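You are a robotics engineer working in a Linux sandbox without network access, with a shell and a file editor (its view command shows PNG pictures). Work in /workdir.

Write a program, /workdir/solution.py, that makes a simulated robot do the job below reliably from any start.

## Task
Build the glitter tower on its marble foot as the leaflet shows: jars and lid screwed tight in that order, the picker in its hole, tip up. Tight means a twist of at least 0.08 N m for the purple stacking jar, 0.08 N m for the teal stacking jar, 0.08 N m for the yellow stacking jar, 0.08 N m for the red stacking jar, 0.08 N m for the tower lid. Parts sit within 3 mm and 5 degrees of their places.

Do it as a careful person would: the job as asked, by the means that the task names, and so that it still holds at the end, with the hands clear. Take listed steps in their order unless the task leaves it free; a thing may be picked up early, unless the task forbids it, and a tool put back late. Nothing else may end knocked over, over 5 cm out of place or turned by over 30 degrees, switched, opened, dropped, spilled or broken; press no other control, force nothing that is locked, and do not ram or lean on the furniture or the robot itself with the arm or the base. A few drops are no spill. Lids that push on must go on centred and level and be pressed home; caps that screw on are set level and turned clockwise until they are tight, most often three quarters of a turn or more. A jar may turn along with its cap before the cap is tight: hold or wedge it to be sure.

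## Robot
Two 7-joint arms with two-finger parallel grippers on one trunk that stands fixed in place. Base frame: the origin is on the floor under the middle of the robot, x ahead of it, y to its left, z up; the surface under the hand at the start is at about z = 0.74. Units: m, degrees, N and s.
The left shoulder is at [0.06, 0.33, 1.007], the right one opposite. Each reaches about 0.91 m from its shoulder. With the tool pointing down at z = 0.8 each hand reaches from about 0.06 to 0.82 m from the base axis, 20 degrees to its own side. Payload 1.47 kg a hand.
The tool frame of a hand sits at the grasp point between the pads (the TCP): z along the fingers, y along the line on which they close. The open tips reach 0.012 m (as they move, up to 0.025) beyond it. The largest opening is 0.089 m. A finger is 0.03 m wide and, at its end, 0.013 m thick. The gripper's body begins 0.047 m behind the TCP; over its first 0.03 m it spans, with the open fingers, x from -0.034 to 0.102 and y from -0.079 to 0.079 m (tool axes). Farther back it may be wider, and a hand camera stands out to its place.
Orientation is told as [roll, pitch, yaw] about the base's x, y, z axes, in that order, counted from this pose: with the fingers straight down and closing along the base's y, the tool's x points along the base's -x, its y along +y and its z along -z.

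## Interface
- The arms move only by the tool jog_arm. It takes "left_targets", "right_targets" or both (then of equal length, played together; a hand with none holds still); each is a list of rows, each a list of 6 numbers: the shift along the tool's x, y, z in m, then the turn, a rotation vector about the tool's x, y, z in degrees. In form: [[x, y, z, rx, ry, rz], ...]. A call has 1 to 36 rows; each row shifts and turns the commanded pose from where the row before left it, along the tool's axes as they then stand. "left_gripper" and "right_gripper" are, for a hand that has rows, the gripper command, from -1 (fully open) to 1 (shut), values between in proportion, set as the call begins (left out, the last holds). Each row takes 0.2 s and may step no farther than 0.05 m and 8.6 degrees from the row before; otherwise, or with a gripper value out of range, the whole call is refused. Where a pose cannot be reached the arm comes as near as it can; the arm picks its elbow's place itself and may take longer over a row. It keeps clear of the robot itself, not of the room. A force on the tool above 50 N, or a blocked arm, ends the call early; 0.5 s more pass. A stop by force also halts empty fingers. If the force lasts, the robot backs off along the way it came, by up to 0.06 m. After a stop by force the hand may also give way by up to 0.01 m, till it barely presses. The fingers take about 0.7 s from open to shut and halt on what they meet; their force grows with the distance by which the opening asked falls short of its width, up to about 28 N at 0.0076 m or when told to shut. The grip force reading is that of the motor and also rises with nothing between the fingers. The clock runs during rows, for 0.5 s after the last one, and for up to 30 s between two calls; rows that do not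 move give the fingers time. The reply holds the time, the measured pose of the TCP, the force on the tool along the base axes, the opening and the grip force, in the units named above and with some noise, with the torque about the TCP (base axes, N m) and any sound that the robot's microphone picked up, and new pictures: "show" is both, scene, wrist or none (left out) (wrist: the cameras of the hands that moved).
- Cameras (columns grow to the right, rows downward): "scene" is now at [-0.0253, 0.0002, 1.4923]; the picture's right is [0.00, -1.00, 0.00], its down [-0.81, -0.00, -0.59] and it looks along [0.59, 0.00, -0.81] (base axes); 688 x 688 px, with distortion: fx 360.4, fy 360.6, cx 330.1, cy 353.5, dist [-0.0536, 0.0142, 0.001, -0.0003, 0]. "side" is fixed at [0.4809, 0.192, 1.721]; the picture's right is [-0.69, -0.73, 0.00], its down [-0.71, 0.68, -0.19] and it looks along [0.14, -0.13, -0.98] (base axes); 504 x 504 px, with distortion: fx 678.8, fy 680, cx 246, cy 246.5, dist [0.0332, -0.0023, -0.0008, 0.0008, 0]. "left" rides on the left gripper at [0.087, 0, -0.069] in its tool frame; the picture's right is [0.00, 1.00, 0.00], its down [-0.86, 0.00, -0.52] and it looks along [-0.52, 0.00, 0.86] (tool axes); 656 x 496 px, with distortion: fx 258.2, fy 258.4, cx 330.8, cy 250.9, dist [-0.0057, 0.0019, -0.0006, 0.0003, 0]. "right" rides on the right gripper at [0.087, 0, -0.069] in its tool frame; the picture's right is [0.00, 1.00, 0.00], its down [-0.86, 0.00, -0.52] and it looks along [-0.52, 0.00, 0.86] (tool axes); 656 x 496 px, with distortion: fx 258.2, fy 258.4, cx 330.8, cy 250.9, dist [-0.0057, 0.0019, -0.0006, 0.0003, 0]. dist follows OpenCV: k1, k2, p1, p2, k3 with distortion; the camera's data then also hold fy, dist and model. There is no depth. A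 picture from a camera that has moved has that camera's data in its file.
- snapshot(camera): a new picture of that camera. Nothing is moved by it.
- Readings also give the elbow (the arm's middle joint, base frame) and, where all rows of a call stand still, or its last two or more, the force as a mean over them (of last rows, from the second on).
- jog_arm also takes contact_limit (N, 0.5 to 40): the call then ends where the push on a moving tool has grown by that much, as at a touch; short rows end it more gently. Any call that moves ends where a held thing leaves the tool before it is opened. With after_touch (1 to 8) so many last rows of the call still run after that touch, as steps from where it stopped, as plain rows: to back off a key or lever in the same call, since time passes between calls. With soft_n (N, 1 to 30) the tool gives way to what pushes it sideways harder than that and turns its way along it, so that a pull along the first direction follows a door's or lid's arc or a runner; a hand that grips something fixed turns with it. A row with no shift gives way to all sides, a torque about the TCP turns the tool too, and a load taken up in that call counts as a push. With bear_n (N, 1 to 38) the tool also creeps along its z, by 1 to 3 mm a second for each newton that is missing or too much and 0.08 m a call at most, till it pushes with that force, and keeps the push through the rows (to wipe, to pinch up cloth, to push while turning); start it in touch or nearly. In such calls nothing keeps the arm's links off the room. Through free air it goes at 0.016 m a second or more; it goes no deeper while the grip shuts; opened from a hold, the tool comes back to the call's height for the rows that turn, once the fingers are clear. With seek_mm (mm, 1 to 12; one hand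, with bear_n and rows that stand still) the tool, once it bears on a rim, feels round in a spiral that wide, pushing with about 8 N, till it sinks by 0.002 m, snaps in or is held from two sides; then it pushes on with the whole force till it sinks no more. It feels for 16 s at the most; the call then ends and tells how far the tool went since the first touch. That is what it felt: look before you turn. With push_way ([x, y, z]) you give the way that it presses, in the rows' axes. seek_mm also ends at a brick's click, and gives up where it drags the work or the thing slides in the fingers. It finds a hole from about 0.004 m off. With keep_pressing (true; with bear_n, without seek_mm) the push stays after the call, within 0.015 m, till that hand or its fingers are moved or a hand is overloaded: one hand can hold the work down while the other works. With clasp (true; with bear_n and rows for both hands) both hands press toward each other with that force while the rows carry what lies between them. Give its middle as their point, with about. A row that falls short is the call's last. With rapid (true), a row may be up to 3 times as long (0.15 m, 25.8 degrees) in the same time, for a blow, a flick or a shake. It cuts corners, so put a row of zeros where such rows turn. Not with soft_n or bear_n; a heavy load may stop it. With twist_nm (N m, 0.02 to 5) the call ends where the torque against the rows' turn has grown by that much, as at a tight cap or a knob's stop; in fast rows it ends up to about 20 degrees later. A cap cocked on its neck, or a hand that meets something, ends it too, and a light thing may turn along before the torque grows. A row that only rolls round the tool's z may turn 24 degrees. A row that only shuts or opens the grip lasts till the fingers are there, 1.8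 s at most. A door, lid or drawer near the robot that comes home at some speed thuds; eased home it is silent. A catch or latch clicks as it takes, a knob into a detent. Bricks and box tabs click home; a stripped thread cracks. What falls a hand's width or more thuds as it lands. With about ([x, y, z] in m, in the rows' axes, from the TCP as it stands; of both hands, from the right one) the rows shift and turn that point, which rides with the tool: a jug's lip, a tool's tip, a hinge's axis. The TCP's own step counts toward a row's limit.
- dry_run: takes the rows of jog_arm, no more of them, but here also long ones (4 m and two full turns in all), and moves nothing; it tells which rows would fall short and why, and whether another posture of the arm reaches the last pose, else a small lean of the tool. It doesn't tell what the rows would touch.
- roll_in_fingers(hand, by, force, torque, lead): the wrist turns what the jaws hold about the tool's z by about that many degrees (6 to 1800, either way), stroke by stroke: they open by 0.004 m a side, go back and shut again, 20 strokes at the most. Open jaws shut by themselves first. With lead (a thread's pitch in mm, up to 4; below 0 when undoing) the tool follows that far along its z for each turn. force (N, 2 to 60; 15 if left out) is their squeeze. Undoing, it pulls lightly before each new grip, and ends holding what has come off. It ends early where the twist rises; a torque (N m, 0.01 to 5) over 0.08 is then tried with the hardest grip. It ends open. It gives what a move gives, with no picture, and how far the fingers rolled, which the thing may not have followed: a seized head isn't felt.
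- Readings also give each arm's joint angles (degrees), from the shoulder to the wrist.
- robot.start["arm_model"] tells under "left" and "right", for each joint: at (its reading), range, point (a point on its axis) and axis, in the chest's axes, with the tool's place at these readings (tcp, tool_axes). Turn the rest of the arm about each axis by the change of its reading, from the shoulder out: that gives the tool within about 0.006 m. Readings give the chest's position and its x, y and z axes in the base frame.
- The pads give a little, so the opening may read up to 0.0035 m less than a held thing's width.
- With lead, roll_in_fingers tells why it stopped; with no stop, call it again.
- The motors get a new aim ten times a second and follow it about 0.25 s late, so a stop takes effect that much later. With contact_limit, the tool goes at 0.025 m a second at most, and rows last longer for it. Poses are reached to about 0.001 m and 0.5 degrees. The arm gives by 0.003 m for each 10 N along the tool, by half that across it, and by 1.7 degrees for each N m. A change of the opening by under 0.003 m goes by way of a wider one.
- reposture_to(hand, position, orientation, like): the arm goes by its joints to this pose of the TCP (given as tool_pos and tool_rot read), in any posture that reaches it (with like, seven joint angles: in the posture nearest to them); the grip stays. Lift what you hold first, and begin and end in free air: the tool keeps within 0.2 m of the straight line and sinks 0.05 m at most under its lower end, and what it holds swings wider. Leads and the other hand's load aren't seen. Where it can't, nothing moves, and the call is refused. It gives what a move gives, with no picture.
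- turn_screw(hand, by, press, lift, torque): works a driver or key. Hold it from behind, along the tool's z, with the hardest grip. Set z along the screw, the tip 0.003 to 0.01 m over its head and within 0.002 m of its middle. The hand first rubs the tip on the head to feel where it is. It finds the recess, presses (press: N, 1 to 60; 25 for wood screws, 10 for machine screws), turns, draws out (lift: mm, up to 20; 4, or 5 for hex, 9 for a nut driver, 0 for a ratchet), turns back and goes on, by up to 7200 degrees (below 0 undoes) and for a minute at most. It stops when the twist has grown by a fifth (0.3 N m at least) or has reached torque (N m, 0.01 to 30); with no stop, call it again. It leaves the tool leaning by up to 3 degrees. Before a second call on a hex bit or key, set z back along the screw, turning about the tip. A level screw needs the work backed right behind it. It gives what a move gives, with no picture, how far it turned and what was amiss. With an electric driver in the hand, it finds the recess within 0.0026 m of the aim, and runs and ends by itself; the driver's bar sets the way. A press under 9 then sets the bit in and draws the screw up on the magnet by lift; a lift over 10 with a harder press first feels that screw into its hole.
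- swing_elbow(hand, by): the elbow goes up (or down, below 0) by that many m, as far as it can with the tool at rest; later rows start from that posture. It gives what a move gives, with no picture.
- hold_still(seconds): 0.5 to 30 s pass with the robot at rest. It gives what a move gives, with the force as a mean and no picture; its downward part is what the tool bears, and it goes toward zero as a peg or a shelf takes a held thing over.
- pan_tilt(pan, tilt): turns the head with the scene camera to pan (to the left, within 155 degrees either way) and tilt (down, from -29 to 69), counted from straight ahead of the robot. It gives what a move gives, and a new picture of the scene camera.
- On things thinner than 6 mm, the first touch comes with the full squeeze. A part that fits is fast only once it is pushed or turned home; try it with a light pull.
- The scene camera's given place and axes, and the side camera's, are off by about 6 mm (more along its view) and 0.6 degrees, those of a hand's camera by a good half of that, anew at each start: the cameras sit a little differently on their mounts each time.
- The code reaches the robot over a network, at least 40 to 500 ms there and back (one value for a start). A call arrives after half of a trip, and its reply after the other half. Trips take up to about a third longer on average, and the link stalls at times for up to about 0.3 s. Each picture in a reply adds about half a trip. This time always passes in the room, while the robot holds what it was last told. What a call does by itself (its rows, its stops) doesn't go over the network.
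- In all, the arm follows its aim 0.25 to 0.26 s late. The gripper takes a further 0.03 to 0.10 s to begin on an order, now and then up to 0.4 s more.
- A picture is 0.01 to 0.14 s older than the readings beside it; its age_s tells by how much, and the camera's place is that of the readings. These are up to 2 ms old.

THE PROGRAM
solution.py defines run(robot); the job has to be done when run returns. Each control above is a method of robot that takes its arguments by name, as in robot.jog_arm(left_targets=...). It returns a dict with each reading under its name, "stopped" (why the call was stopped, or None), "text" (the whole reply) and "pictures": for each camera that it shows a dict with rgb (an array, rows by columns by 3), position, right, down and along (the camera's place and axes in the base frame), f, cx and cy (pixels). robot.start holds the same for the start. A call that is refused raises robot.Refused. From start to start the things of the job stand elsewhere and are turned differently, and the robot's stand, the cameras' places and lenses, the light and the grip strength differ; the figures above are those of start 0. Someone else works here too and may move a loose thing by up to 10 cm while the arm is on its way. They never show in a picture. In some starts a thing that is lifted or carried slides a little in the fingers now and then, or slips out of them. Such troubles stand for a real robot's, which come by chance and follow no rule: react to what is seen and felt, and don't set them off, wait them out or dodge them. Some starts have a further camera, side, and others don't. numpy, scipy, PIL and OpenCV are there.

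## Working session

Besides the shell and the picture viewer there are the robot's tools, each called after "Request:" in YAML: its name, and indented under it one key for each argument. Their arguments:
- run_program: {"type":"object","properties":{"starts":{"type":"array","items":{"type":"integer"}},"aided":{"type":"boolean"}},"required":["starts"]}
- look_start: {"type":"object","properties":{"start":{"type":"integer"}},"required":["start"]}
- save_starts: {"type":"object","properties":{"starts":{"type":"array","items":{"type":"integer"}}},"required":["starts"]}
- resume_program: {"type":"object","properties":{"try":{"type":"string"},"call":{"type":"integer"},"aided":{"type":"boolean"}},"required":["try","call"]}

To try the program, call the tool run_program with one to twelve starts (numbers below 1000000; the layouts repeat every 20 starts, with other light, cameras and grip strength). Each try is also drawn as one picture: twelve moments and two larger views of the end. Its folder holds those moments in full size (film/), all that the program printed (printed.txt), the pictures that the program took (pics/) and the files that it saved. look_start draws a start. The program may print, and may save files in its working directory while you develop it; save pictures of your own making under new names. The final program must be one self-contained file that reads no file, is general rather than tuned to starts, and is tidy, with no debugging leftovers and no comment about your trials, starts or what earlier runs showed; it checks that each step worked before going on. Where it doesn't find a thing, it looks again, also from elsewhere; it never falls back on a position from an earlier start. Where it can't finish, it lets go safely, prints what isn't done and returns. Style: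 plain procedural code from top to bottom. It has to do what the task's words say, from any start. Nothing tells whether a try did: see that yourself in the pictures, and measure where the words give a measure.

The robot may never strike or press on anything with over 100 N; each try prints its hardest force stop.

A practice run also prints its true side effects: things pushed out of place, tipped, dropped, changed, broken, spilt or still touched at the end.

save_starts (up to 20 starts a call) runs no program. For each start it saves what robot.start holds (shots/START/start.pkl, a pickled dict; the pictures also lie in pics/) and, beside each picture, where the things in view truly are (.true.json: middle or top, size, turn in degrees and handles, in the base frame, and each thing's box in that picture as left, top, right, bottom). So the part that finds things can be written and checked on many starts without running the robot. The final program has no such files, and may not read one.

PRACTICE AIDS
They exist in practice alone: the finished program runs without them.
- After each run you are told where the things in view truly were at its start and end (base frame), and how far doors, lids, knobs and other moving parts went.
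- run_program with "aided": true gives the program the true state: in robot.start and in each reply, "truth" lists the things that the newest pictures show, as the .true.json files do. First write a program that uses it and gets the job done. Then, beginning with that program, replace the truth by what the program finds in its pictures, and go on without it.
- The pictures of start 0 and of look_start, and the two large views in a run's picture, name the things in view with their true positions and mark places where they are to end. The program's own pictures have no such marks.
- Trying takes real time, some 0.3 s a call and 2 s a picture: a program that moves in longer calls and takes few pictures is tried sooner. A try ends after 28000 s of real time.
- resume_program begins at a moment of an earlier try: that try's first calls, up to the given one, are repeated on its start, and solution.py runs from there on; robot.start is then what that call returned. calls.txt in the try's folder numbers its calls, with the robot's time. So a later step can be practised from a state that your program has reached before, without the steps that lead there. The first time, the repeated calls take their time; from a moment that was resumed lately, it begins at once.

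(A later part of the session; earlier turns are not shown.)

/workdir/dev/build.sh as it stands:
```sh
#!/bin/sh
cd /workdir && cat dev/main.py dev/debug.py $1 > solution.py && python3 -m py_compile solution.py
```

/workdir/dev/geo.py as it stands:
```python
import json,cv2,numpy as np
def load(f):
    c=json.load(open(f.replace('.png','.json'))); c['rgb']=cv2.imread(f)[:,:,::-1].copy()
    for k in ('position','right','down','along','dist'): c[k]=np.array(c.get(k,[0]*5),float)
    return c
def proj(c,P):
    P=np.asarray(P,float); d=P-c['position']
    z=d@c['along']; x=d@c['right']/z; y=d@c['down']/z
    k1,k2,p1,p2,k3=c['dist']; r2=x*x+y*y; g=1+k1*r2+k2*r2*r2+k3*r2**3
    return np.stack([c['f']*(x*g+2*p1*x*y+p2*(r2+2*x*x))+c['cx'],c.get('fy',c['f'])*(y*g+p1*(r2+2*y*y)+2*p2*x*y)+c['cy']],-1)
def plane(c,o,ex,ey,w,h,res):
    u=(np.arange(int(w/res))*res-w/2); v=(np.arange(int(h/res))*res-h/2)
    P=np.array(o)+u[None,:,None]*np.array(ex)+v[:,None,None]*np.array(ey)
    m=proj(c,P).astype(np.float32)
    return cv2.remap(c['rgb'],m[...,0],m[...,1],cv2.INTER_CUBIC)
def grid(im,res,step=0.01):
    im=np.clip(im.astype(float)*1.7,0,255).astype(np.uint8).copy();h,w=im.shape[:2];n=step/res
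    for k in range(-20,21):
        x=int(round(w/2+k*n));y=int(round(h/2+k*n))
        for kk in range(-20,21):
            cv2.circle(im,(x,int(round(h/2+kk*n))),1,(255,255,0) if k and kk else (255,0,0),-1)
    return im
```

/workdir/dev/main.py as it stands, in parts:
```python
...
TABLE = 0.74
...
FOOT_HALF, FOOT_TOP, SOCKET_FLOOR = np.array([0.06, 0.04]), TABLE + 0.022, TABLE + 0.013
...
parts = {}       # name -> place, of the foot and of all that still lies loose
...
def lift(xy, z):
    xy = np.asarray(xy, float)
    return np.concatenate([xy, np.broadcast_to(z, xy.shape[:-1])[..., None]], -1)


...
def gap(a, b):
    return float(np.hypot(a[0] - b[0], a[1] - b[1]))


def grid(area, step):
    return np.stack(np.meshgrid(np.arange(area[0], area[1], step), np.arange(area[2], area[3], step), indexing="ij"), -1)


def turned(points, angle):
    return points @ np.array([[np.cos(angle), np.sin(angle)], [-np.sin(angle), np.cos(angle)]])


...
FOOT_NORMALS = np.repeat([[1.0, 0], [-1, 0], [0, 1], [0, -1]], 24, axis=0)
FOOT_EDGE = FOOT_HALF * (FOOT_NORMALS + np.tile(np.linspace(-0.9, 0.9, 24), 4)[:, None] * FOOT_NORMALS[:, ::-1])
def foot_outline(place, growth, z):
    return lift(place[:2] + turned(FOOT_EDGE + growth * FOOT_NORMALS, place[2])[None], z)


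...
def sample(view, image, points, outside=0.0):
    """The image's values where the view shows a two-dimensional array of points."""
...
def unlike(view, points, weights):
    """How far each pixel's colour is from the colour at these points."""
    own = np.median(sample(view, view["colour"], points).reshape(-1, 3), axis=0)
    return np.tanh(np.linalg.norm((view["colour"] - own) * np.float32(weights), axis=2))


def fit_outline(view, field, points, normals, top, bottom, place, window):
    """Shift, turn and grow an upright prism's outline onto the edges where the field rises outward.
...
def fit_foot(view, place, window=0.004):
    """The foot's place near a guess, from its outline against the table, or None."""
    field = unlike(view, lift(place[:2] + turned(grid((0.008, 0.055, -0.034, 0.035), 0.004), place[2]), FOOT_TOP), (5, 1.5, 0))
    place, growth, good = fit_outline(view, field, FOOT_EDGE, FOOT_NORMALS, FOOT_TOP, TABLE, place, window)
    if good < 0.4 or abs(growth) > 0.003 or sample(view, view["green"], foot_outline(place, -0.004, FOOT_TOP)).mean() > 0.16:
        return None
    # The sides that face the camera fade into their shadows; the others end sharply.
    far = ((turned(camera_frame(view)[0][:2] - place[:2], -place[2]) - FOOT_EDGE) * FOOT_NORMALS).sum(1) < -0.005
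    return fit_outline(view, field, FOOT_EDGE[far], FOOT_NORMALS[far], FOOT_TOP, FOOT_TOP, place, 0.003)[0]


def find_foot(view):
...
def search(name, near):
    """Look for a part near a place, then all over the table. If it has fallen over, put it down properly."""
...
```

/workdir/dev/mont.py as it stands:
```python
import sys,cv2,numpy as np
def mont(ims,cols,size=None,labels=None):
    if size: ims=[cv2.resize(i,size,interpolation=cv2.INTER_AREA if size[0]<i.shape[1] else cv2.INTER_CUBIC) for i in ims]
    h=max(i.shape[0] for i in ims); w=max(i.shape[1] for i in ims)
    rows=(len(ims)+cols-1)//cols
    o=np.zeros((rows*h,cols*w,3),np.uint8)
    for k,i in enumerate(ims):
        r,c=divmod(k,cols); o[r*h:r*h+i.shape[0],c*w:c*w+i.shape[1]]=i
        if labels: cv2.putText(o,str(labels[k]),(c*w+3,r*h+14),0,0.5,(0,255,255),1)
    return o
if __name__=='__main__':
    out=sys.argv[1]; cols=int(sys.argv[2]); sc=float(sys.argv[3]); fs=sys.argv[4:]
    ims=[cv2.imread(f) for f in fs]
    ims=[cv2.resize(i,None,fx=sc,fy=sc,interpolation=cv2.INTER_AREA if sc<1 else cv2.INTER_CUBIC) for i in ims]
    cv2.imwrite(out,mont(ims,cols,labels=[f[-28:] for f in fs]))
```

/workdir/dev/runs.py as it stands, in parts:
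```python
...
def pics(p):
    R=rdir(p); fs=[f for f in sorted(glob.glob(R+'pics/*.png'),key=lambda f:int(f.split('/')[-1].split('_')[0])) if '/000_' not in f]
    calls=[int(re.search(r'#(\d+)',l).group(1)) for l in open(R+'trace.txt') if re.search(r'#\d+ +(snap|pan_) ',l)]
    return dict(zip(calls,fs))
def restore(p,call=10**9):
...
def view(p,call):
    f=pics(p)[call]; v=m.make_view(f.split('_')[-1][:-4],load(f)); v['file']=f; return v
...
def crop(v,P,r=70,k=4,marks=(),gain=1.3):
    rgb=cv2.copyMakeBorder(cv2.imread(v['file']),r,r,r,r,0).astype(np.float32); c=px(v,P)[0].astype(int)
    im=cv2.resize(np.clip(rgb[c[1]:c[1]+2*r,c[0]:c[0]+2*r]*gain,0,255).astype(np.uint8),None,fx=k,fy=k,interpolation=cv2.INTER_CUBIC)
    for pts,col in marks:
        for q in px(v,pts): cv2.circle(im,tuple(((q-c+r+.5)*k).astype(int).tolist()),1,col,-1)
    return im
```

Request:
run_program:
  starts: [3000,3001,3002,3003,3004,3005,3006,3007,3008,3009,3010,3011]

```text
start 3000: the program ran to its end; ended at 570 s after 314 calls; force stops 0; side effects: none; picture: runs/038_start3000/film.png
truly, at the start (base frame, m): marble foot middle [0.586, 0.036, 0.751], turned 107.0 degrees; black stacking jar middle [0.666, -0.049, 0.756], turned 24.0 degrees; gem picker middle [0.56, -0.111, 0.758], turned -147.0 degrees; purple stacking jar middle [0.574, 0.21, 0.756], turned -135.0 degrees; teal stacking jar middle [0.463, -0.042, 0.756], turned -117.0 degrees; yellow stacking jar middle [0.672, 0.194, 0.756], turned -79.0 degrees; red stacking jar middle [0.409, 0.018, 0.756], turned -154.0 degrees; tower lid middle [0.825, 0.184, 0.747], turned 106.0 degrees; picker rest middle [0.555, -0.103, 0.749], turned -147.0 degrees; light switch rocker middle [0.66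, -0.519, 1.193], turned to 7.0 degrees (shut -7.0, open 7.0)
truly, at the end (base frame, m): marble foot middle [0.587, 0.035, 0.751], turned 108.0 degrees; black stacking jar middle [0.594, 0.015, 0.769], turned -18.0 degrees; gem picker middle [0.574, 0.075, 0.802], turned 107.0 degrees; purple stacking jar middle [0.594, 0.015, 0.795], turned -5.0 degrees; teal stacking jar middle [0.594, 0.015, 0.821], turned 140.0 degrees; yellow stacking jar middle [0.594, 0.015, 0.848], turned 66.0 degrees; red stacking jar middle [0.594, 0.015, 0.874], turned 28.0 degrees; tower lid middle [0.594, 0.015, 0.891], turned -69.0 degrees
truly, parts that move: light switch rocker turns from -7 (shut) to 7 (open) degrees: 7 at the start, 7 to 7 on the way, 7 at the end
Done: the tower is screwed together and the picker stands in its hole.
cpu 718 38 built 6

start 3001: the program ran to its end; ended at 681 s after 355 calls; force stops 0; side effects: none; picture: runs/038_start3001/film.png
truly, at the start (base frame, m): marble foot middle [0.651, 0.267, 0.751], turned -94.0 degrees; black stacking jar middle [0.628, 0.108, 0.756], turned -130.0 degrees; gem picker middle [0.574, -0.018, 0.758], turned -135.0 degrees; purple stacking jar middle [0.804, 0.311, 0.756], turned 145.0 degrees; teal stacking jar middle [0.66, 0.029, 0.756], turned -38.0 degrees; yellow stacking jar middle [0.832, 0.212, 0.756], turned 3.0 degrees; red stacking jar middle [0.442, 0.024, 0.756], turned 85.0 degrees; tower lid middle [0.514, 0.181, 0.747], turned -93.0 degrees; picker rest middle [0.567, -0.011, 0.749], turned -135.0 degrees
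truly, at the end (base frame, m): marble foot middle [0.651, 0.267, 0.751], turned -94.0 degrees; black stacking jar middle [0.653, 0.287, 0.769], turned -154.0 degrees; gem picker middle [0.648, 0.225, 0.802], turned -94.0 degrees; purple stacking jar middle [0.653, 0.287, 0.795], turned -91.0 degrees; teal stacking jar middle [0.653, 0.287, 0.821], turned 124.0 degrees; yellow stacking jar middle [0.653, 0.287, 0.848], turned 155.0 degrees; red stacking jar middle [0.653, 0.287, 0.874], turned -90.0 degrees; tower lid middle [0.653, 0.287, 0.891], turned 83.0 degrees
Done: the tower is screwed together and the picker stands in its hole.
cpu 778 45 built 6

start 3002: the program ran to its end; ended at 501 s after 303 calls; force stops 0; side effects: none; picture: runs/038_start3002/film.png
truly, at the start (base frame, m): marble foot middle [0.583, -0.011, 0.751], turned -171.0 degrees; black stacking jar middle [0.405, 0.012, 0.756], turned -11.0 degrees; gem picker middle [0.436, -0.172, 0.758], turned -143.0 degrees; purple stacking jar middle [0.645, 0.106, 0.756], turned -44.0 degrees; teal stacking jar middle [0.565, -0.168, 0.756], turned 34.0 degrees; yellow stacking jar middle [0.518, 0.146, 0.756], turned 74.0 degrees; red stacking jar middle [0.651, -0.138, 0.756], turned -95.0 degrees; tower lid middle [0.708, 0.147, 0.747], turned -173.0 degrees; picker rest middle [0.43, -0.164, 0.749], turned -143.0 degrees
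truly, at the end (base frame, m): marble foot middle [0.584, -0.012, 0.751], turned -172.0 degrees; black stacking jar middle [0.604, -0.009, 0.769], turned -49.0 degrees; gem picker middle [0.542, -0.018, 0.802], turned -171.0 degrees; purple stacking jar middle [0.604, -0.009, 0.795], turned 111.0 degrees; teal stacking jar middle [0.604, -0.009, 0.821], turned -168.0 degrees; yellow stacking jar middle [0.604, -0.009, 0.848], turned -143.0 degrees; red stacking jar middle [0.604, -0.009, 0.874], turned 64.0 degrees; tower lid middle [0.604, -0.009, 0.891], turned -14.0 degrees
Done: the tower is screwed together and the picker stands in its hole.
cpu 649 35 built 6

start 3003: the program ran to its end; ended at 655 s after 332 calls; force stops 0; side effects: none; picture: runs/038_start3003/film.png
truly, at the start (base frame, m): marble foot middle [0.56, 0.029, 0.751], turned 128.0 degrees; black stacking jar middle [0.757, 0.073, 0.756], turned -124.0 degrees; gem picker middle [0.489, -0.119, 0.758], turned -126.0 degrees; purple stacking jar middle [0.743, 0.334, 0.756], turned -78.0 degrees; teal stacking jar middle [0.465, 0.156, 0.756], turned -28.0 degrees; yellow stacking jar middle [0.648, -0.04, 0.756], turned 118.0 degrees; red stacking jar middle [0.39, -0.075, 0.756], turned -58.0 degrees; tower lid middle [0.7, 0.124, 0.747], turned 104.0 degrees; picker rest middle [0.481, -0.114, 0.749], turned -126.0 degrees; glitter tower leaflet middle [0.819, -0.155, 0.873], turned -144.0 degrees
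truly, at the end (base frame, m): marble foot middle [0.561, 0.029, 0.751], turned 128.0 degrees; black stacking jar middle [0.572, 0.013, 0.769], turned -163.0 degrees; gem picker middle [0.534, 0.062, 0.802], turned 116.0 degrees; purple stacking jar middle [0.572, 0.013, 0.795], turned 39.0 degrees; teal stacking jar middle [0.572, 0.013, 0.821], turned 120.0 degrees; yellow stacking jar middle [0.572, 0.013, 0.848], turned -81.0 degrees; red stacking jar middle [0.572, 0.013, 0.874], turned -175.0 degrees; tower lid middle [0.572, 0.013, 0.891], turned -74.0 degrees
Done: the tower is screwed together and the picker stands in its hole.
cpu 754 37 built 6

start 3004: the program ran to its end; ended at 647 s after 378 calls; force stops 0; side effects: none; picture: runs/038_start3004/film.png
truly, at the start (base frame, m): marble foot middle [0.734, 0.197, 0.751], turned -152.0 degrees; black stacking jar middle [0.789, 0.077, 0.756], turned -141.0 degrees; gem picker middle [0.58, -0.048, 0.758], turned -135.0 degrees; purple stacking jar middle [0.572, 0.215, 0.756], turned 116.0 degrees; teal stacking jar middle [0.597, -0.173, 0.756], turned 71.0 degrees; yellow stacking jar middle [0.67, 0.058, 0.756], turned 129.0 degrees; red stacking jar middle [0.724, -0.099, 0.756], turned 73.0 degrees; tower lid middle [0.832, 0.264, 0.747], turned -105.0 degrees; picker rest middle [0.573, -0.041, 0.749], turned -135.0 degrees
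truly, at the end (base frame, m): marble foot middle [0.698, 0.203, 0.751], turned -146.0 degrees; black stacking jar middle [0.715, 0.213, 0.769], turned -152.0 degrees; gem picker middle [0.663, 0.179, 0.802], turned -146.0 degrees; purple stacking jar middle [0.715, 0.213, 0.795], turned -101.0 degrees; teal stacking jar middle [0.715, 0.213, 0.821], turned -88.0 degrees; yellow stacking jar middle [0.715, 0.213, 0.848], turned -51.0 degrees; red stacking jar middle [0.715, 0.213, 0.874], turned -92.0 degrees; tower lid middle [0.715, 0.213, 0.891], turned 67.0 degrees
truly, parts that move: light switch rocker turns from -7 (shut) to 7 (open) degrees: 7 at the start, 7 to 7 on the way, 7 at the end
Done: the tower is screwed together and the picker stands in its hole.
cpu 821 56 built 6

start 3005: the program ran to its end; ended at 618 s after 337 calls; force stops 0; side effects: none; picture: runs/038_start3005/film.png
truly, at the start (base frame, m): marble foot middle [0.715, 0.271, 0.751], turned -1.0 degrees; black stacking jar middle [0.689, 0.123, 0.756], turned 50.0 degrees; gem picker middle [0.475, -0.053, 0.758], turned -155.0 degrees; purple stacking jar middle [0.537, 0.011, 0.756], turned 151.0 degrees; teal stacking jar middle [0.589, 0.067, 0.756], turned -179.0 degrees; yellow stacking jar middle [0.805, 0.032, 0.756], turned 129.0 degrees; red stacking jar middle [0.598, -0.075, 0.756], turned -45.0 degrees; tower lid middle [0.853, 0.244, 0.747], turned -152.0 degrees; picker rest middle [0.471, -0.045, 0.749], turned -155.0 degrees
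truly, at the end (base frame, m): marble foot middle [0.715, 0.272, 0.751], turned -1.0 degrees; black stacking jar middle [0.696, 0.272, 0.769], turned 23.0 degrees; gem picker middle [0.757, 0.27, 0.802], turned -1.0 degrees; purple stacking jar middle [0.696, 0.272, 0.795], turned -13.0 degrees; teal stacking jar middle [0.696, 0.272, 0.821], turned -8.0 degrees; yellow stacking jar middle [0.696, 0.272, 0.848], turned -54.0 degrees; red stacking jar middle [0.696, 0.272, 0.874], turned 154.0 degrees; tower lid middle [0.696, 0.272, 0.891], turned 15.0 degrees
truly, parts that move: light switch rocker turns from -7 (shut) to 7 (open) degrees: 7 at the start, 7 to 7 on the way, 7 at the end
Done: the tower is screwed together and the picker stands in its hole.
cpu 775 42 built 6

start 3006: the program ran to its end; ended at 584 s after 340 calls; force stops 0; side effects: none; picture: runs/038_start3006/film.png
truly, at the start (base frame, m): marble foot middle [0.632, 0.073, 0.751], turned 110.0 degrees; black stacking jar middle [0.671, -0.054, 0.756], turned -149.0 degrees; gem picker middle [0.548, -0.123, 0.758], turned -116.0 degrees; purple stacking jar middle [0.512, 0.012, 0.756], turned 101.0 degrees; teal stacking jar middle [0.442, 0.05, 0.756], turned 154.0 degrees; yellow stacking jar middle [0.818, 0.195, 0.756], turned -79.0 degrees; red stacking jar middle [0.727, 0.17, 0.756], turned -124.0 degrees; tower lid middle [0.795, 0.119, 0.747], turned -57.0 degrees; picker rest middle [0.539, -0.119, 0.749], turned -116.0 degrees; glitter tower leaflet middle [0.813, -0.138, 0.873], turned -135.0 degrees
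truly, at the end (base frame, m): marble foot middle [0.632, 0.072, 0.751], turned 110.0 degrees; black stacking jar middle [0.64, 0.053, 0.769], turned -171.0 degrees; gem picker middle [0.618, 0.111, 0.802], turned 110.0 degrees; purple stacking jar middle [0.64, 0.053, 0.795], turned -18.0 degrees; teal stacking jar middle [0.64, 0.053, 0.821], turned -37.0 degrees; yellow stacking jar middle [0.64, 0.053, 0.848], turned 58.0 degrees; red stacking jar middle [0.64, 0.053, 0.874], turned 33.0 degrees; tower lid middle [0.64, 0.053, 0.891], turned 109.0 degrees
Done: the tower is screwed together and the picker stands in its hole.
cpu 776 45 built 6

start 3007: the program ran to its end; ended at 514 s after 288 calls; force stops 0; side effects: none; picture: runs/038_start3007/film.png
truly, at the start (base frame, m): marble foot middle [0.657, 0.129, 0.751], turned 0.0 degrees; black stacking jar middle [0.644, -0.046, 0.756], turned -151.0 degrees; gem picker middle [0.463, -0.074, 0.758], turned -126.0 degrees; purple stacking jar middle [0.67, 0.28, 0.756], turned 119.0 degrees; teal stacking jar middle [0.478, 0.12, 0.756], turned 24.0 degrees; yellow stacking jar middle [0.535, 0.214, 0.756], turned -52.0 degrees; red stacking jar middle [0.695, 0.015, 0.756], turned -129.0 degrees; tower lid middle [0.766, 0.25, 0.747], turned -7.0 degrees; picker rest middle [0.456, -0.069, 0.749], turned -126.0 degrees
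truly, at the end (base frame, m): marble foot middle [0.657, 0.129, 0.751], turned 0.0 degrees; black stacking jar middle [0.638, 0.128, 0.769], turned -161.0 degrees; gem picker middle [0.699, 0.129, 0.802], turned -2.0 degrees; purple stacking jar middle [0.638, 0.128, 0.795], turned -117.0 degrees; teal stacking jar middle [0.638, 0.128, 0.821], turned 179.0 degrees; yellow stacking jar middle [0.638, 0.128, 0.848], turned 99.0 degrees; red stacking jar middle [0.638, 0.128, 0.874], turned 66.0 degrees; tower lid middle [0.638, 0.128, 0.891], turned 158.0 degrees
Done: the tower is screwed together and the picker stands in its hole.
cpu 651 31 built 6

start 3008: the program ran to its end; ended at 543 s after 300 calls; force stops 0; side effects: none; picture: runs/038_start3008/film.png
truly, at the start (base frame, m): marble foot middle [0.523, 0.085, 0.751], turned 128.0 degrees; black stacking jar middle [0.657, 0.19, 0.756], turned 51.0 degrees; gem picker middle [0.504, -0.094, 0.758], turned -152.0 degrees; purple stacking jar middle [0.675, 0.106, 0.756], turned -46.0 degrees; teal stacking jar middle [0.419, -0.132, 0.756], turned -177.0 degrees; yellow stacking jar middle [0.706, 0.28, 0.756], turned -146.0 degrees; red stacking jar middle [0.758, 0.172, 0.756], turned -114.0 degrees; tower lid middle [0.649, 0.015, 0.747], turned -124.0 degrees; picker rest middle [0.5, -0.086, 0.749], turned -152.0 degrees; glitter tower leaflet middle [0.777, -0.188, 0.873], turned -121.0 degrees
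truly, at the end (base frame, m): marble foot middle [0.523, 0.085, 0.751], turned 128.0 degrees; black stacking jar middle [0.536, 0.068, 0.769], turned 5.0 degrees; gem picker middle [0.497, 0.118, 0.802], turned 120.0 degrees; purple stacking jar middle [0.536, 0.068, 0.795], turned 83.0 degrees; teal stacking jar middle [0.536, 0.068, 0.821], turned -5.0 degrees; yellow stacking jar middle [0.536, 0.068, 0.848], turned -15.0 degrees; red stacking jar middle [0.536, 0.068, 0.874], turned 53.0 degrees; tower lid middle [0.536, 0.068, 0.891], turned 103.0 degrees
Done: the tower is screwed together and the picker stands in its hole.
cpu 663 32 built 6

start 3009: the program ran to its end; ended at 585 s after 332 calls; force stops 0; side effects: none; picture: runs/038_start3009/film.png
truly, at the start (base frame, m): marble foot middle [0.59, 0.069, 0.751], turned -20.0 degrees; black stacking jar middle [0.709, -0.04, 0.756], turned -50.0 degrees; gem picker middle [0.538, -0.083, 0.758], turned -96.0 degrees; purple stacking jar middle [0.411, 0.009, 0.756], turned 176.0 degrees; teal stacking jar middle [0.664, 0.165, 0.756], turned -61.0 degrees; yellow stacking jar middle [0.695, -0.144, 0.756], turned -25.0 degrees; red stacking jar middle [0.736, 0.116, 0.756], turned -26.0 degrees; tower lid middle [0.782, 0.006, 0.747], turned 22.0 degrees; picker rest middle [0.528, -0.082, 0.749], turned -96.0 degrees
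truly, at the end (base frame, m): marble foot middle [0.592, 0.069, 0.751], turned -20.0 degrees; black stacking jar middle [0.573, 0.076, 0.769], turned -84.0 degrees; gem picker middle [0.631, 0.055, 0.802], turned -21.0 degrees; purple stacking jar middle [0.573, 0.076, 0.795], turned -22.0 degrees; teal stacking jar middle [0.573, 0.076, 0.821], turned 85.0 degrees; yellow stacking jar middle [0.573, 0.076, 0.848], turned 147.0 degrees; red stacking jar middle [0.573, 0.076, 0.874], turned 137.0 degrees; tower lid middle [0.573, 0.076, 0.891], turned -142.0 degrees
Done: the tower is screwed together and the picker stands in its hole.
cpu 724 41 built 6

start 3010: the program ran to its end; ended at 548 s after 328 calls; force stops 0; side effects: none; picture: runs/038_start3010/film.png
truly, at the start (base frame, m): marble foot middle [0.683, 0.142, 0.751], turned -57.0 degrees; black stacking jar middle [0.505, 0.152, 0.756], turned 120.0 degrees; gem picker middle [0.581, 0.028, 0.758], turned -168.0 degrees; purple stacking jar middle [0.819, 0.264, 0.756], turned -176.0 degrees; teal stacking jar middle [0.761, 0.21, 0.756], turned 67.0 degrees; yellow stacking jar middle [0.704, 0.398, 0.756], turned -49.0 degrees; red stacking jar middle [0.62, 0.29, 0.756], turned 111.0 degrees; tower lid middle [0.716, 0.273, 0.747], turned -138.0 degrees; picker rest middle [0.579, 0.037, 0.749], turned -168.0 degrees; glitter tower leaflet middle [0.853, -0.085, 0.873], turned -132.0 degrees
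truly, at the end (base frame, m): marble foot middle [0.685, 0.142, 0.751], turned -58.0 degrees; black stacking jar middle [0.674, 0.16, 0.769], turned 71.0 degrees; gem picker middle [0.707, 0.107, 0.802], turned -57.0 degrees; purple stacking jar middle [0.674, 0.16, 0.795], turned -53.0 degrees; teal stacking jar middle [0.674, 0.16, 0.821], turned 153.0 degrees; yellow stacking jar middle [0.674, 0.16, 0.848], turned 58.0 degrees; red stacking jar middle [0.674, 0.16, 0.874], turned -120.0 degrees; tower lid middle [0.674, 0.16, 0.891], turned 8.0 degrees
Done: the tower is screwed together and the picker stands in its hole.
cpu 735 40 built 6

start 3011: the program ran to its end; ended at 512 s after 315 calls; force stops 0; side effects: none; picture: runs/038_start3011/film.png
truly, at the start (base frame, m): marble foot middle [0.667, 0.06, 0.751], turned -5.0 degrees; black stacking jar middle [0.541, 0.131, 0.756], turned -50.0 degrees; gem picker middle [0.563, -0.095, 0.758], turned -138.0 degrees; purple stacking jar middle [0.565, 0.237, 0.756], turned -140.0 degrees; teal stacking jar middle [0.432, 0.014, 0.756], turned 136.0 degrees; yellow stacking jar middle [0.616, -0.044, 0.756], turned -31.0 degrees; red stacking jar middle [0.485, 0.179, 0.756], turned -8.0 degrees; tower lid middle [0.68, 0.252, 0.747], turned 87.0 degrees; picker rest middle [0.557, -0.088, 0.749], turned -138.0 degrees; glitter tower leaflet middle [0.819, -0.113, 0.873], turned -134.0 degrees
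truly, at the end (base frame, m): marble foot middle [0.65, 0.071, 0.751], turned -8.0 degrees; black stacking jar middle [0.63, 0.072, 0.769], turned -92.0 degrees; gem picker middle [0.692, 0.065, 0.802], turned -8.0 degrees; purple stacking jar middle [0.63, 0.072, 0.795], turned -11.0 degrees; teal stacking jar middle [0.63, 0.072, 0.821], turned -56.0 degrees; yellow stacking jar middle [0.63, 0.072, 0.848], turned -175.0 degrees; red stacking jar middle [0.63, 0.072, 0.874], turned 145.0 degrees; tower lid middle [0.63, 0.072, 0.891], turned -114.0 degrees
Done: the tower is screwed together and the picker stands in its hole.
cpu 660 34 built 6
```

```bash
cd /workdir; python3 dev/summ.py 038 | sed -E 's/bring_near:[a-z]+ put_aside:[a-z]+ ?//g'; python3 dev/t46.py 038 | grep -v "survey\|search"; cut -d' ' -f4- runs/038_start3000/calls.txt | sort | uniq -c | sort -rn | head; head -3 runs/037_start2016/calls.txt; sed -n 88,90p runs/037_start2016/calls.txt
```

```text
038_start3000 pur:7/21N tea:7/22N yel:7/20N red:3/20N lid:9/16N | 
038_start3001 pur:9/20N tea:5/22N yel:5/20N red:6/21N lid:26/15N | SLIP@None search:yellow SLID@black put_aside:black search:foot
038_start3002 pur:11/20N tea:6/21N yel:8/22N red:6/20N lid:9/16N | 
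038_start3003 pur:7/21N tea:5/21N yel:6/20N red:4/22N lid:6/15N | search:black SLIP@lid put_aside:lid search:lid
038_start3004 pur:6/20N tea:8/20N yel:6/20N red:6/20N lid:9/15N | put_aside:black search:foot
038_start3005 pur:10/21N tea:9/22N yel:4/21N red:8/21N lid:7/15N | search:lid 
038_start3006 pur:8/20N tea:8/20N yel:7/21N red:5/20N lid:9/15N | search:teal
038_start3007 pur:8/20N tea:8/20N yel:7/20N red:9/20N lid:7/15N | 
038_start3008 pur:10/21N tea:7/20N yel:7/21N red:5/22N lid:9/15N | 
038_start3009 pur:11/21N tea:5/21N yel:8/20N red:6/21N lid:7/16N | search:yellow 
038_start3010 pur:7/21N tea:6/20N yel:7/20N red:6/21N lid:29/15N | nothread@red nothread@red
038_start3011 pur:5/21N tea:6/20N yel:6/20N red:5/23N lid:8/16N | search:red
('carry', 'ok') 96 
('check_top', 'find_axis', 'ok') 72 
('check_top', 'fit_round', 'ok') 72 
('feel_in', 'ok') 84 
('hand_over', 'ok') 12 
('insert_picker', 'find_hole', 'ok') 12 
('insert_picker', 'ok') 12 
('set_on', 'fail') 3 ['038_start3001#76', '038_start3003#249', '038_start3004#107']
('set_on', 'find_axis', 'fail') 1 ['038_start3004#107']
('set_on', 'find_axis', 'ok') 72 
('set_on', 'fit_foot', 'fail') 1 ['038_start3004#107']
('set_on', 'fit_foot', 'ok') 24 
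('set_on', 'fit_round', 'ok') 60 
('set_on', 'ok') 72 
('take', 'fail') 3 ['038_start3006#144', '038_start3007#34', '038_start3011#198']
('take', 'fit_round', 'ok') 96 
('take', 'ok') 96 
('take_picker', 'fail') 3 ['038_start3000#284', '038_start3004#348', '038_start3005#308']
('take_picker', 'ok') 12 
('thread_takes', 'fail') 2 ['038_start3010#222', '038_start3010#228']
('thread_takes', 'ok') 60 
[61.  61.4 61.7 62.  62.3 62.3 62.7 62.8 62.9 63.3 63.9 64.2]
    250 jog_arm
     52 snapshot
     11 reposture_to
      1 pan_tilt
1 1.0 s jog_arm
2 4.5 s reposture_to
3 7.8 s reposture_to
88 147.6 s jog_arm
89 148.6 s jog_arm
90 150.5 s jog_arm
```

```bash
cd /workdir; awk '/#10[5-7] /' runs/038_start3004/trace.txt | cut -c1-220; grep "= observe.*foot" runs/038_start3004/trace.txt | sed -E 's/^ *[0-9.]+ (#[0-9]+).*(foot\[[^]]*\]).*/\1 \2/' | tr '\n' ' '; echo; awk '/#21[3-9] |#22[0-9] |#23[0-5] /' runs/038_start3010/trace.txt | sed -E 's/ q\[[^]]*\]//' | cut -c1-200; cat > /tmp/a.py <<'E'
import sys; sys.path.insert(0,'/workdir/dev')
from runs import *
R='038_start3004'; restore(R,107); v=view(R,107); im=cv2.imread(v['file'])
R='038_start3010'; restore(R,215); P=pics(R); c=max(k for k in P if k<220)
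cv2.imwrite('/workdir/v/a.png',np.hstack([im,cv2.imread(P[c])]))
E
python3 /tmp/a.py
```

```text
 183.2 #105       jog_ l n6 [0.7129,0.2143,0.8187] r[0.1,0.0,169.8] F[1.2,-0.7,0.7] T[0.02,0.03,0.01] w0.0396 g24.8 q[21,49,-17,72,14,61,-8] 
 185.2 #105     < carry None
 185.2 #106     jog_ l n1 [0.7123,0.2133,0.8467] r[0.1,0.0,169.7] F[0.7,0.0,-0.7] T[0.04,0.01,-0.01] w0.0396 g24.6 q[21,46,-17,71,14,65,-7] 
 186.7 #107     snap  {'camera': 'left'}
 186.7 #107     = has_slid {..} {..} -> False
 186.7 #107     = fit_foot {..} [0.6960 0.2040 0.6283] 0.0090 -> None
 186.7 #107     = find_axis {..} -> False
 186.7 #107   < set_on False
 186.7 #107   > start_where_it_fell black
 186.7 #107   < start_where_it_fell False
 186.7 #107   > put_aside left black 0
 186.7 #107     > put_down left 0
 186.7 #107       = free_pose left 0 left 0.0700 -> [0.5950 0.1200 0.7670 0.0000 0.0000 164]
 186.7 #107       > park right
 186.7 #107       < park None
#33 foot[0.7350 0.1965 4] #39 foot[0.6969 0.2026 4] #122 foot[0.6973 0.2027 4] 
 338.3 #213     jog_ l n4 [0.6477,0.2249,0.9189] r[-0.1,0.2,-62.4] F[0.5,0.2,-0.6] T[-0.02,-0.03,0.01] w0.0392 g27.3 
 339.7 #214     jog_ l n3 [0.674,0.1586,0.9425] r[-0.1,0.1,-65.4] F[1.1,0.3,0.3] T[0.0,0.02,0.01] w0.0392 g27.8 
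 340.8 #215     snap  {'camera': 'left'}
 340.8 #215     = has_slid {..} {..} -> False
 340.8 #215     = fit_round {..} yellow [0.6737 0.1598] 0.8316 0.6000 -> [0.6746 0.1582 -0.0000]
 340.8 #215     = find_axis {..} -> True
 340.8 #216     jog_ l n8 [0.6748,0.1565,0.8971] r[-0.1,0.1,-65.4] F[-0.2,0.3,-0.1] T[-0.01,-0.04,0.03] w0.0392 g28.1 {'contact_limit': 5}
 343.3 #217     snap  {'camera': 'left'}
 343.3 #217     = has_slid {..} {..} -> False
 343.3 #217     > feel_in [0.6749 0.1576 0.8977 0.0000 0.0000 294] 0.0013 0.8837 3 <function set_on.<locals>.<lambda> at 0x7f113bd99c60>
 343.3 #218       jog_ l n1 [0.6746,0.1567,0.8984] r[-0.1,0.0,-65.3] F[0.5,0.0,-0.8] T[0.0,0.01,0.0] w0.0392 g26.9 
 344.2 #219       jog_ l n12 [0.6755,0.157,0.8927] r[-0.1,0.1,-65.3] F[-0.9,-0.6,0.7] T[0.04,0.0,0.01] w0.0392 g27.5 {'contact_limit': 3} !! stopped in row 8 (left hand): the force on the tool changed
 346.4 #219       > thread_takes 270.0000
 346.4 #220         jog_ l n21 [0.6767,0.1558,0.8953] r[-0.6,0.0,24.4] F[-0.5,-0.9,7.1] T[-0.13,0.11,-0.01] w0.0392 g27.5 {'bear_n': 8, 'twist_nm': 0.3}
 351.2 #220         = sinks_by_thread 270.0000 -> False
 351.2 #221         jog_ l n22 [0.6766,0.1564,0.8963] r[-0.2,-0.3,-45.4] F[-0.3,0.8,9.4] T[-0.03,0.17,-0.03] w0.0392 g27.4 {'bear_n': 8, 'twist_nm': 0.3}
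 356.2 #222         jog_ l n4 [0.6756,0.1569,0.8966] r[-0.3,0.0,-45.4] F[-0.7,0.6,2.5] T[-0.01,0.02,-0.02] w0.0392 g27.5 {'bear_n': 1}
 357.6 #222       < thread_takes False
 357.6 #223       jog_ l n1 [0.6753,0.157,0.8967] r[-0.3,0.0,-45.4] F[-0.6,-0.7,1.0] T[0.0,0.01,0.0] w0.0392 g27.8 
 358.3 #224       jog_ l n4 [0.6742,0.1584,0.8968] r[0.0,0.0,-65.5] F[-0.4,0.3,-0.1] T[0.03,0.01,0.01] w0.0392 g28.1 
 359.7 #225       jog_ l n12 [0.6748,0.1585,0.8925] r[0.0,0.0,-65.4] F[0.1,0.1,0.5] T[0.03,0.01,0.03] w0.0392 g27.7 {'contact_limit': 3} !! stopped in row 7 (left hand): the force on the tool changed 
 361.7 #225       > thread_takes 270.0000
 361.7 #226         jog_ l n21 [0.6744,0.1584,0.8915] r[-0.1,-0.1,24.5] F[-1.4,1.0,5.6] T[0.01,0.1,0.0] w0.0392 g28.1 {'bear_n': 8, 'twist_nm': 0.3}
 366.4 #226         = sinks_by_thread 270.0000 -> False
 366.4 #227         jog_ l n22 [0.6748,0.1582,0.8917] r[0.3,-0.2,-45.8] F[-3.4,1.5,7.3] T[-0.06,0.14,-0.02] w0.0392 g27.8 {'bear_n': 8, 'twist_nm': 0.3}
 371.4 #228         jog_ l n4 [0.6743,0.1588,0.8917] r[0.3,0.0,-45.6] F[-0.1,0.3,0.7] T[-0.03,0.03,0.02] w0.0392 g28.0 {'bear_n': 1}
 372.7 #228       < thread_takes False
 372.7 #229       jog_ l n1 [0.6744,0.1587,0.897] r[0.3,0.0,-45.6] F[-0.7,0.2,-1.0] T[0.01,0.01,-0.01] w0.0392 g27.2 
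 373.6 #230       jog_ l n4 [0.6755,0.1561,0.8979] r[0.1,0.0,-65.6] F[-0.9,-0.3,0.1] T[0.01,-0.01,0.0] w0.0392 g27.8 
 375.0 #231       jog_ l n12 [0.6757,0.1562,0.896] r[0.0,0.0,-65.5] F[0.1,0.0,0.2] T[0.01,-0.01,-0.01] w0.0392 g27.6 {'contact_limit': 3} !! stopped in row 5 (left hand): the force on the tool changed
 376.5 #231       > thread_takes 270.0000
 376.5 #232         jog_ l n21 [0.6756,0.1584,0.8924] r[0.2,0.2,24.7] F[-1.7,1.3,6.3] T[0.2,0.26,-0.01] w0.0392 g27.6 {'bear_n': 8, 'twist_nm': 0.3}
 381.4 #232         = sinks_by_thread 270.0000 -> True
 381.4 #233         jog_ l n12 [0.6766,0.1577,0.8933] r[-0.2,0.1,159.7] F[-0.7,2.0,7.1] T[0.16,0.01,-0.03] w0.0392 g28.1 {'bear_n': 8, 'twist_nm': 0.3}
 384.6 #233         = sinks_by_thread -135.0000 -> True
 384.6 #234         jog_ l n12 [0.6755,0.1569,0.8924] r[0.4,0.2,24.5] F[-2.5,0.9,5.1] T[0.09,0.19,0.03] w0.0392 g27.6 {'bear_n': 8, 'twist_nm': 0.3}
 387.5 #234         = sinks_by_thread 135.0000 -> True
 387.5 #234       < thread_takes True
 387.5 #234     < feel_in True
 387.5 #234   < set_on True
 387.5 #234   > screw_down red
 387.5 #235     jog_ l n4 [0.6753,0.1565,0.8926] r[0.4,0.2,24.5] F[-0.2,0.9,0.9] T[0.11,0.07,-0.01] w0.0392 g28.0 {'bear_n': 1}
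```

View /workdir/v/a.png

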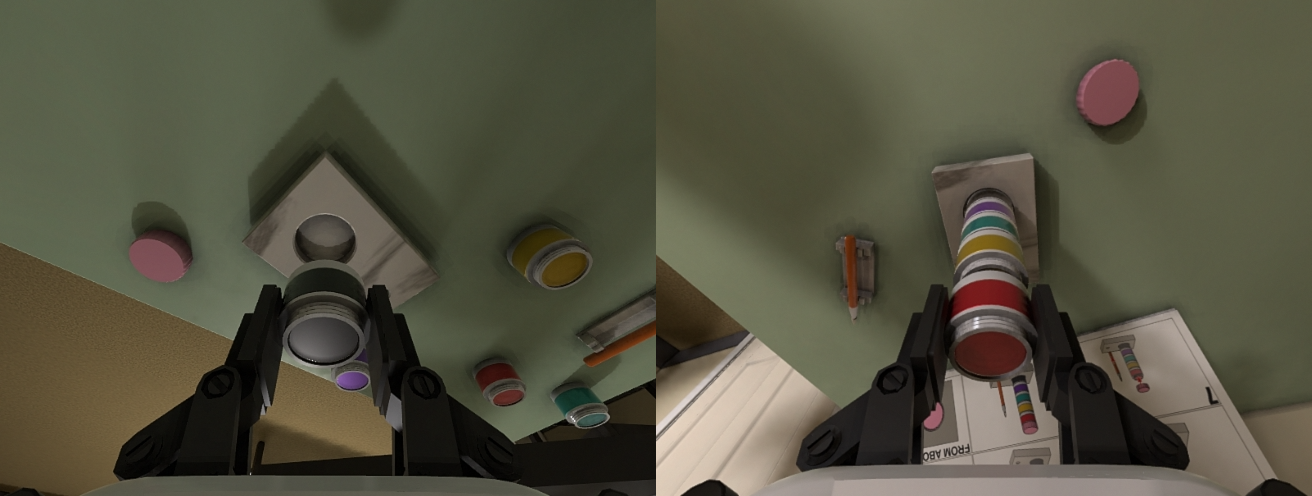

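```bash
cd /workdir; cat > dev/t50.py <<'E'
import sys; sys.path.insert(0,'dev')
from runs import *
rows=[]
for f in sorted(glob.glob('runs/029*/trace.txt')+glob.glob('runs/03[12378]*/trace.txt')):
    stack=[]; R=f.split('/')[1]; P=pics(R)
    for l in open(f):
        q=re.search(r'#(\d+) +> (\w+)',l)
        if q: stack.append(q.group(2)); continue
        if re.search(r'#(\d+) +< (\w+) ',l): stack.pop(); continue
        q=re.search(r'#(\d+) += fit_foot \{..\} \[(\S+) (\S+) (\S+)\] (0.0090 )?-> (.*)',l)
        if q and stack[-1]=='set_on':
            c=int(q.group(1)); restore(R,c); v=view(R,c); place=np.array([float(q.group(i)) for i in (2,3,4)])
            if abs(place[2])>=2: place[2]=m.parts['foot'][2]
            window=0.009 if q.group(5) else 0.004
            field = m.unlike(v, m.lift(place[:2] + m.turned(m.grid((0.008, 0.055, -0.034, 0.035), 0.004), place[2]), m.FOOT_TOP), (5, 1.5, 0))
            p, growth, good = m.fit_outline(v, field, m.FOOT_EDGE, m.FOOT_NORMALS, m.FOOT_TOP, m.TABLE, place, window)
            green=m.sample(v, v["green"], m.foot_outline(p, -0.004, m.FOOT_TOP)).mean()
            rows.append((R,c,window,place,good,growth,green,q.group(6)))
pickle.dump(rows,open('/tmp/foot_rows.pkl','wb'))
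for w in (0.009,0.004):
    A=[r for r in rows if r[2]==w]; print(w,len(A))
    print(' good',[(r[0][4:],r[1],round(r[4],2)) for r in sorted(A,key=lambda r:r[4])[:8]],np.median([r[4] for r in A]))
    print(' growth',[(r[0][4:],r[1],round(r[5]*1000,1)) for r in sorted(A,key=lambda r:-abs(r[5]))[:6]])
    print(' green',[(r[0][4:],r[1],round(float(r[6]),2)) for r in sorted(A,key=lambda r:-r[6])[:6]])
E
python3 dev/t50.py
```

```text
0.009 86
 good [('start3004', 107, np.float64(0.34)), ('start40', 70, np.float64(0.42)), ('start1026', 89, np.float64(0.42)), ('start3006', 84, np.float64(0.45)), ('start57', 116, np.float64(0.47)), ('start59', 71, np.float64(0.48)), ('start59', 75, np.float64(0.48)), ('start59', 79, np.float64(0.48))] 0.65625
 growth [('start3004', 135, np.float64(-1.4)), ('start44', 117, np.float64(-1.3)), ('start3004', 107, np.float64(-1.0)), ('start56', 71, np.float64(0.9)), ('start1026', 89, np.float64(-0.7)), ('start3006', 84, np.float64(-0.6))]
 green [('start59', 107, 0.34), ('start59', 75, 0.33), ('start59', 79, 0.33), ('start59', 71, 0.33), ('start3005', 90, 0.11), ('start1011', 51, 0.11)]
0.004 76
 good [('start57', 118, np.float64(0.41)), ('start3011', 53, np.float64(0.54)), ('start52', 92, np.float64(0.58)), ('start1006', 95, np.float64(0.58)), ('start1017', 134, np.float64(0.59)), ('start1026', 91, np.float64(0.59)), ('start2017', 119, np.float64(0.59)), ('start1009', 114, np.float64(0.6))] 0.6666666666666666
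 growth [('start1010', 58, np.float64(-1.6)), ('start3006', 86, np.float64(-1.0)), ('start1020', 79, np.float64(-1.0)), ('start1008', 70, np.float64(-0.8)), ('start46', 115, np.float64(-0.8)), ('start1015', 115, np.float64(-0.7))]
 green [('start2016', 73, 0.02), ('start1026', 91, 0.02), ('start3006', 86, 0.02), ('start42', 67, 0.01), ('start1006', 95, 0.01), ('start3004', 137, 0.01)]
```

```bash
cd /workdir; cat > dev/t51.py <<'E'
import sys; sys.path.insert(0,'dev')
from runs import *
rows=pickle.load(open('/tmp/foot_rows.pkl','rb')); ims=[]; seen=set()
for R,c,window,place,good,growth,green,res in sorted(rows,key=lambda r:r[4]):
    if R in seen: continue
    seen.add(R); restore(R,c); v=view(R,c)
    field = m.unlike(v, m.lift(place[:2] + m.turned(m.grid((0.008, 0.055, -0.034, 0.035), 0.004), place[2]), m.FOOT_TOP), (5, 1.5, 0))
    p, growth, good = m.fit_outline(v, field, m.FOOT_EDGE, m.FOOT_NORMALS, m.FOOT_TOP, m.TABLE, place, window)
    a=crop(v,m.lift(p[:2],m.FOOT_TOP),150,1,[(m.foot_outline(p,growth,m.FOOT_TOP)[0],(0,0,255))])
    cv2.imwrite('/tmp/f.png',np.dstack([field*190]*3).astype(np.uint8)); v['file']='/tmp/f.png'
    b=crop(v,m.lift(p[:2],m.FOOT_TOP),150,1)
    ims.append(np.hstack([a,b])); print(R,c,round(good,2),window)
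    if len(ims)==6: break
cv2.imwrite('v/a.png',np.vstack([np.hstack(ims[i:i+2]) for i in (0,2,4)]))
E
python3 dev/t51.py
```

```text
038_start3004 107 0.34 0.009
031_start57 118 0.41 0.004
029_start40 70 0.42 0.009
033_start1026 89 0.42 0.009
038_start3006 84 0.45 0.009
031_start59 71 0.48 0.009
```

View /workdir/v/a.png

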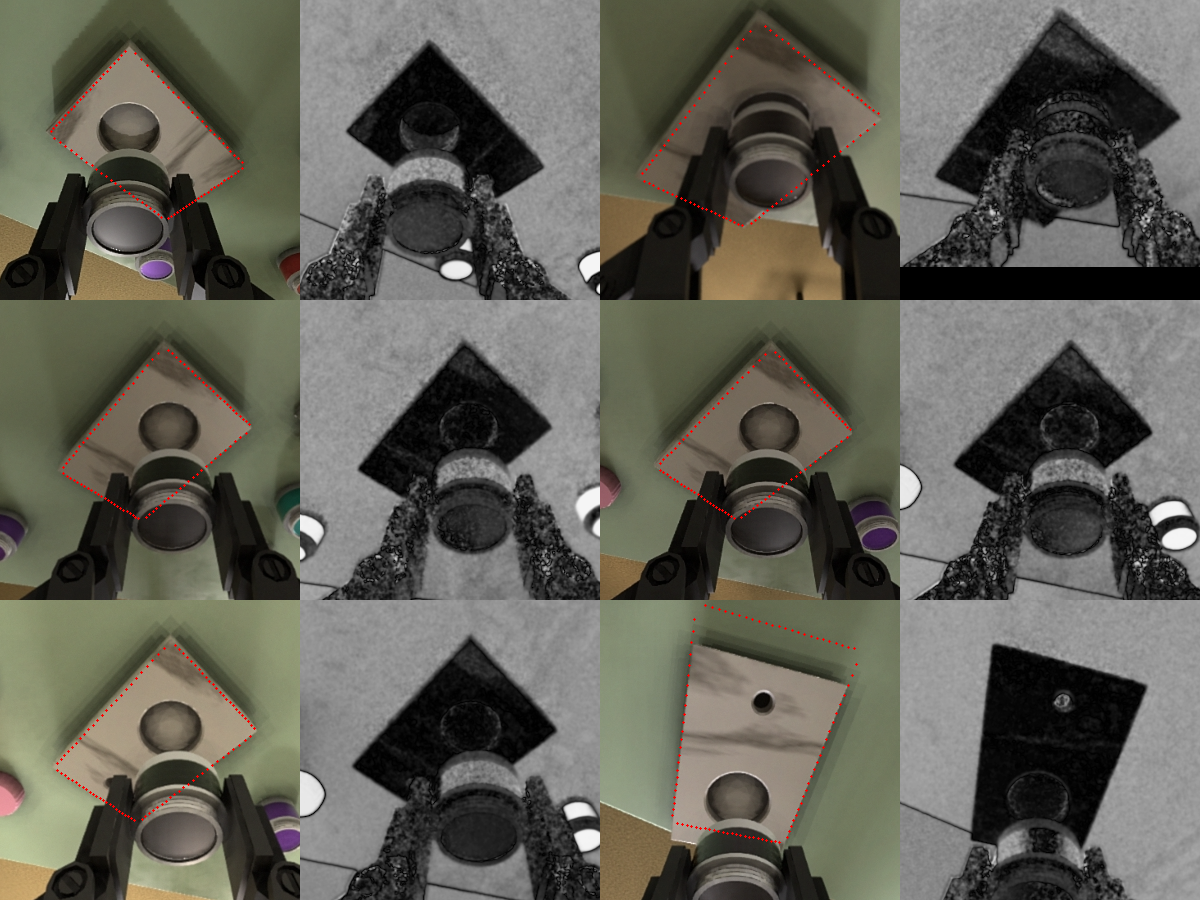

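```bash
cd /workdir; python3 - <<'E'
s=open('dev/main.py').read()
a='''    place, growth, good = fit_outline(view, field, FOOT_EDGE, FOOT_NORMALS, FOOT_TOP, TABLE, place, window)
'''
b='''    # At a grazing angle its sides take on the table's colour, so that only its top shows.
    fits = [fit_outline(view, field, FOOT_EDGE, FOOT_NORMALS, FOOT_TOP, bottom, place, window) for bottom in (TABLE, FOOT_TOP)]
    place, growth, good = max(fits, key=lambda fit: fit[2])
'''
assert a in s; open('dev/main.py','w').write(s.replace(a,b))
E
cat > dev/t52.py <<'E'
import sys; sys.path.insert(0,'dev')
from runs import *
import importlib.util
sp=importlib.util.spec_from_file_location('old','dev/main_v8.py'); old=importlib.util.module_from_spec(sp); sp.loader.exec_module(old)
L=pickle.load(open('dev/layouts.pkl','rb'))
def sync():
    for n in ('parts','mounts','table_rgb','maps'): getattr(old,n).clear(); getattr(old,n).update(getattr(m,n))
if sys.argv[1]=='a':
    rows=pickle.load(open('/tmp/foot_rows.pkl','rb')); out=[]
    for R,c,window,place,good,growth,green,res in rows:
        restore(R,c); sync(); v=view(R,c); ref=m.parts['foot'].copy()
        r=[(M.find_foot(v) if window>0.005 else M.fit_foot(v,np.r_[place[:2],ref[2]])) for M in (old,m)]
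        field = m.unlike(v, m.lift(place[:2] + m.turned(m.grid((0.008, 0.055, -0.034, 0.035), 0.004), place[2]), m.FOOT_TOP), (5, 1.5, 0))
        g=max(m.fit_outline(v, field, m.FOOT_EDGE, m.FOOT_NORMALS, m.FOOT_TOP, b, place, window)[2] for b in (m.TABLE,m.FOOT_TOP))
        d=[np.nan if x is None else 1000*m.gap(x,ref) for x in r]; out.append((window,good,g,*d))
        if r[1] is None or r[0] is None or m.gap(*r)>0.001: print(R,c,window,round(good,2),round(g,2),np.round(d,1))
    A=np.array(out); print(np.percentile(A[:,1],[0,2,5,50]).round(2),np.percentile(A[:,2],[0,2,5,50]).round(2))
else:
    tot=np.zeros((2,4),int)
    for f in sorted(glob.glob('runs/03[12378]*/trace.txt')):
        R=f.split('/')[1]; P=pics(R); restore(R,0); m.parts.clear(); sync(); t=L[int(R.split('start')[1])%20]['marble foot']
        for c in sorted(P)[:9]:
            v=view(R,c)
            for i,M in enumerate((old,m)):
                p=M.find_foot(v)
                k=0 if p is None else 3 if m.gap(p,t['centre'])>0.012 else 2 if np.cos(p[2]-np.radians(t['yaw']))<0.99 else 1
                tot[i,k]+=1
                if k>1: print(R,c,i,k,p.round(3),t['centre'],t['yaw'])
    print('none ok wrong-angle elsewhere',tot.tolist())
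E
python3 dev/t52.py a > /tmp/o0 & python3 dev/t52.py b > /tmp/o1; wait; cat /tmp/o0 /tmp/o1
```

```text
Still running in the background as job /tmp/bash_jobs.1000/0ddf7bedeea3 (pid 4882).
```

```bash
cat /tmp/bash_jobs.1000/0ddf7bedeea3/stdout /tmp/bash_jobs.1000/0ddf7bedeea3/stderr | cut -c1-200 | head -60
```

```text
029_start48 57 0.009 0.58 0.59 [0.9 5.1]
031_start52 84 0.009 0.59 0.6 [0.9 6.2]
031_start56 71 0.009 0.56 0.56 [2.6 4. ]
031_start59 73 0.009 0.67 0.68 [1.  3.5]
031_start60 76 0.009 0.54 0.54 [nan nan]
037_start2012 100 0.009 0.6 0.61 [1.7 5.9]
038_start3004 107 0.009 0.34 0.44 [nan 0.6]
[0.34 0.42 0.48 0.67] [0.44 0.48 0.51 0.67]
none ok wrong-angle elsewhere [[247, 293, 0, 0], [252, 288, 0, 0]]
```

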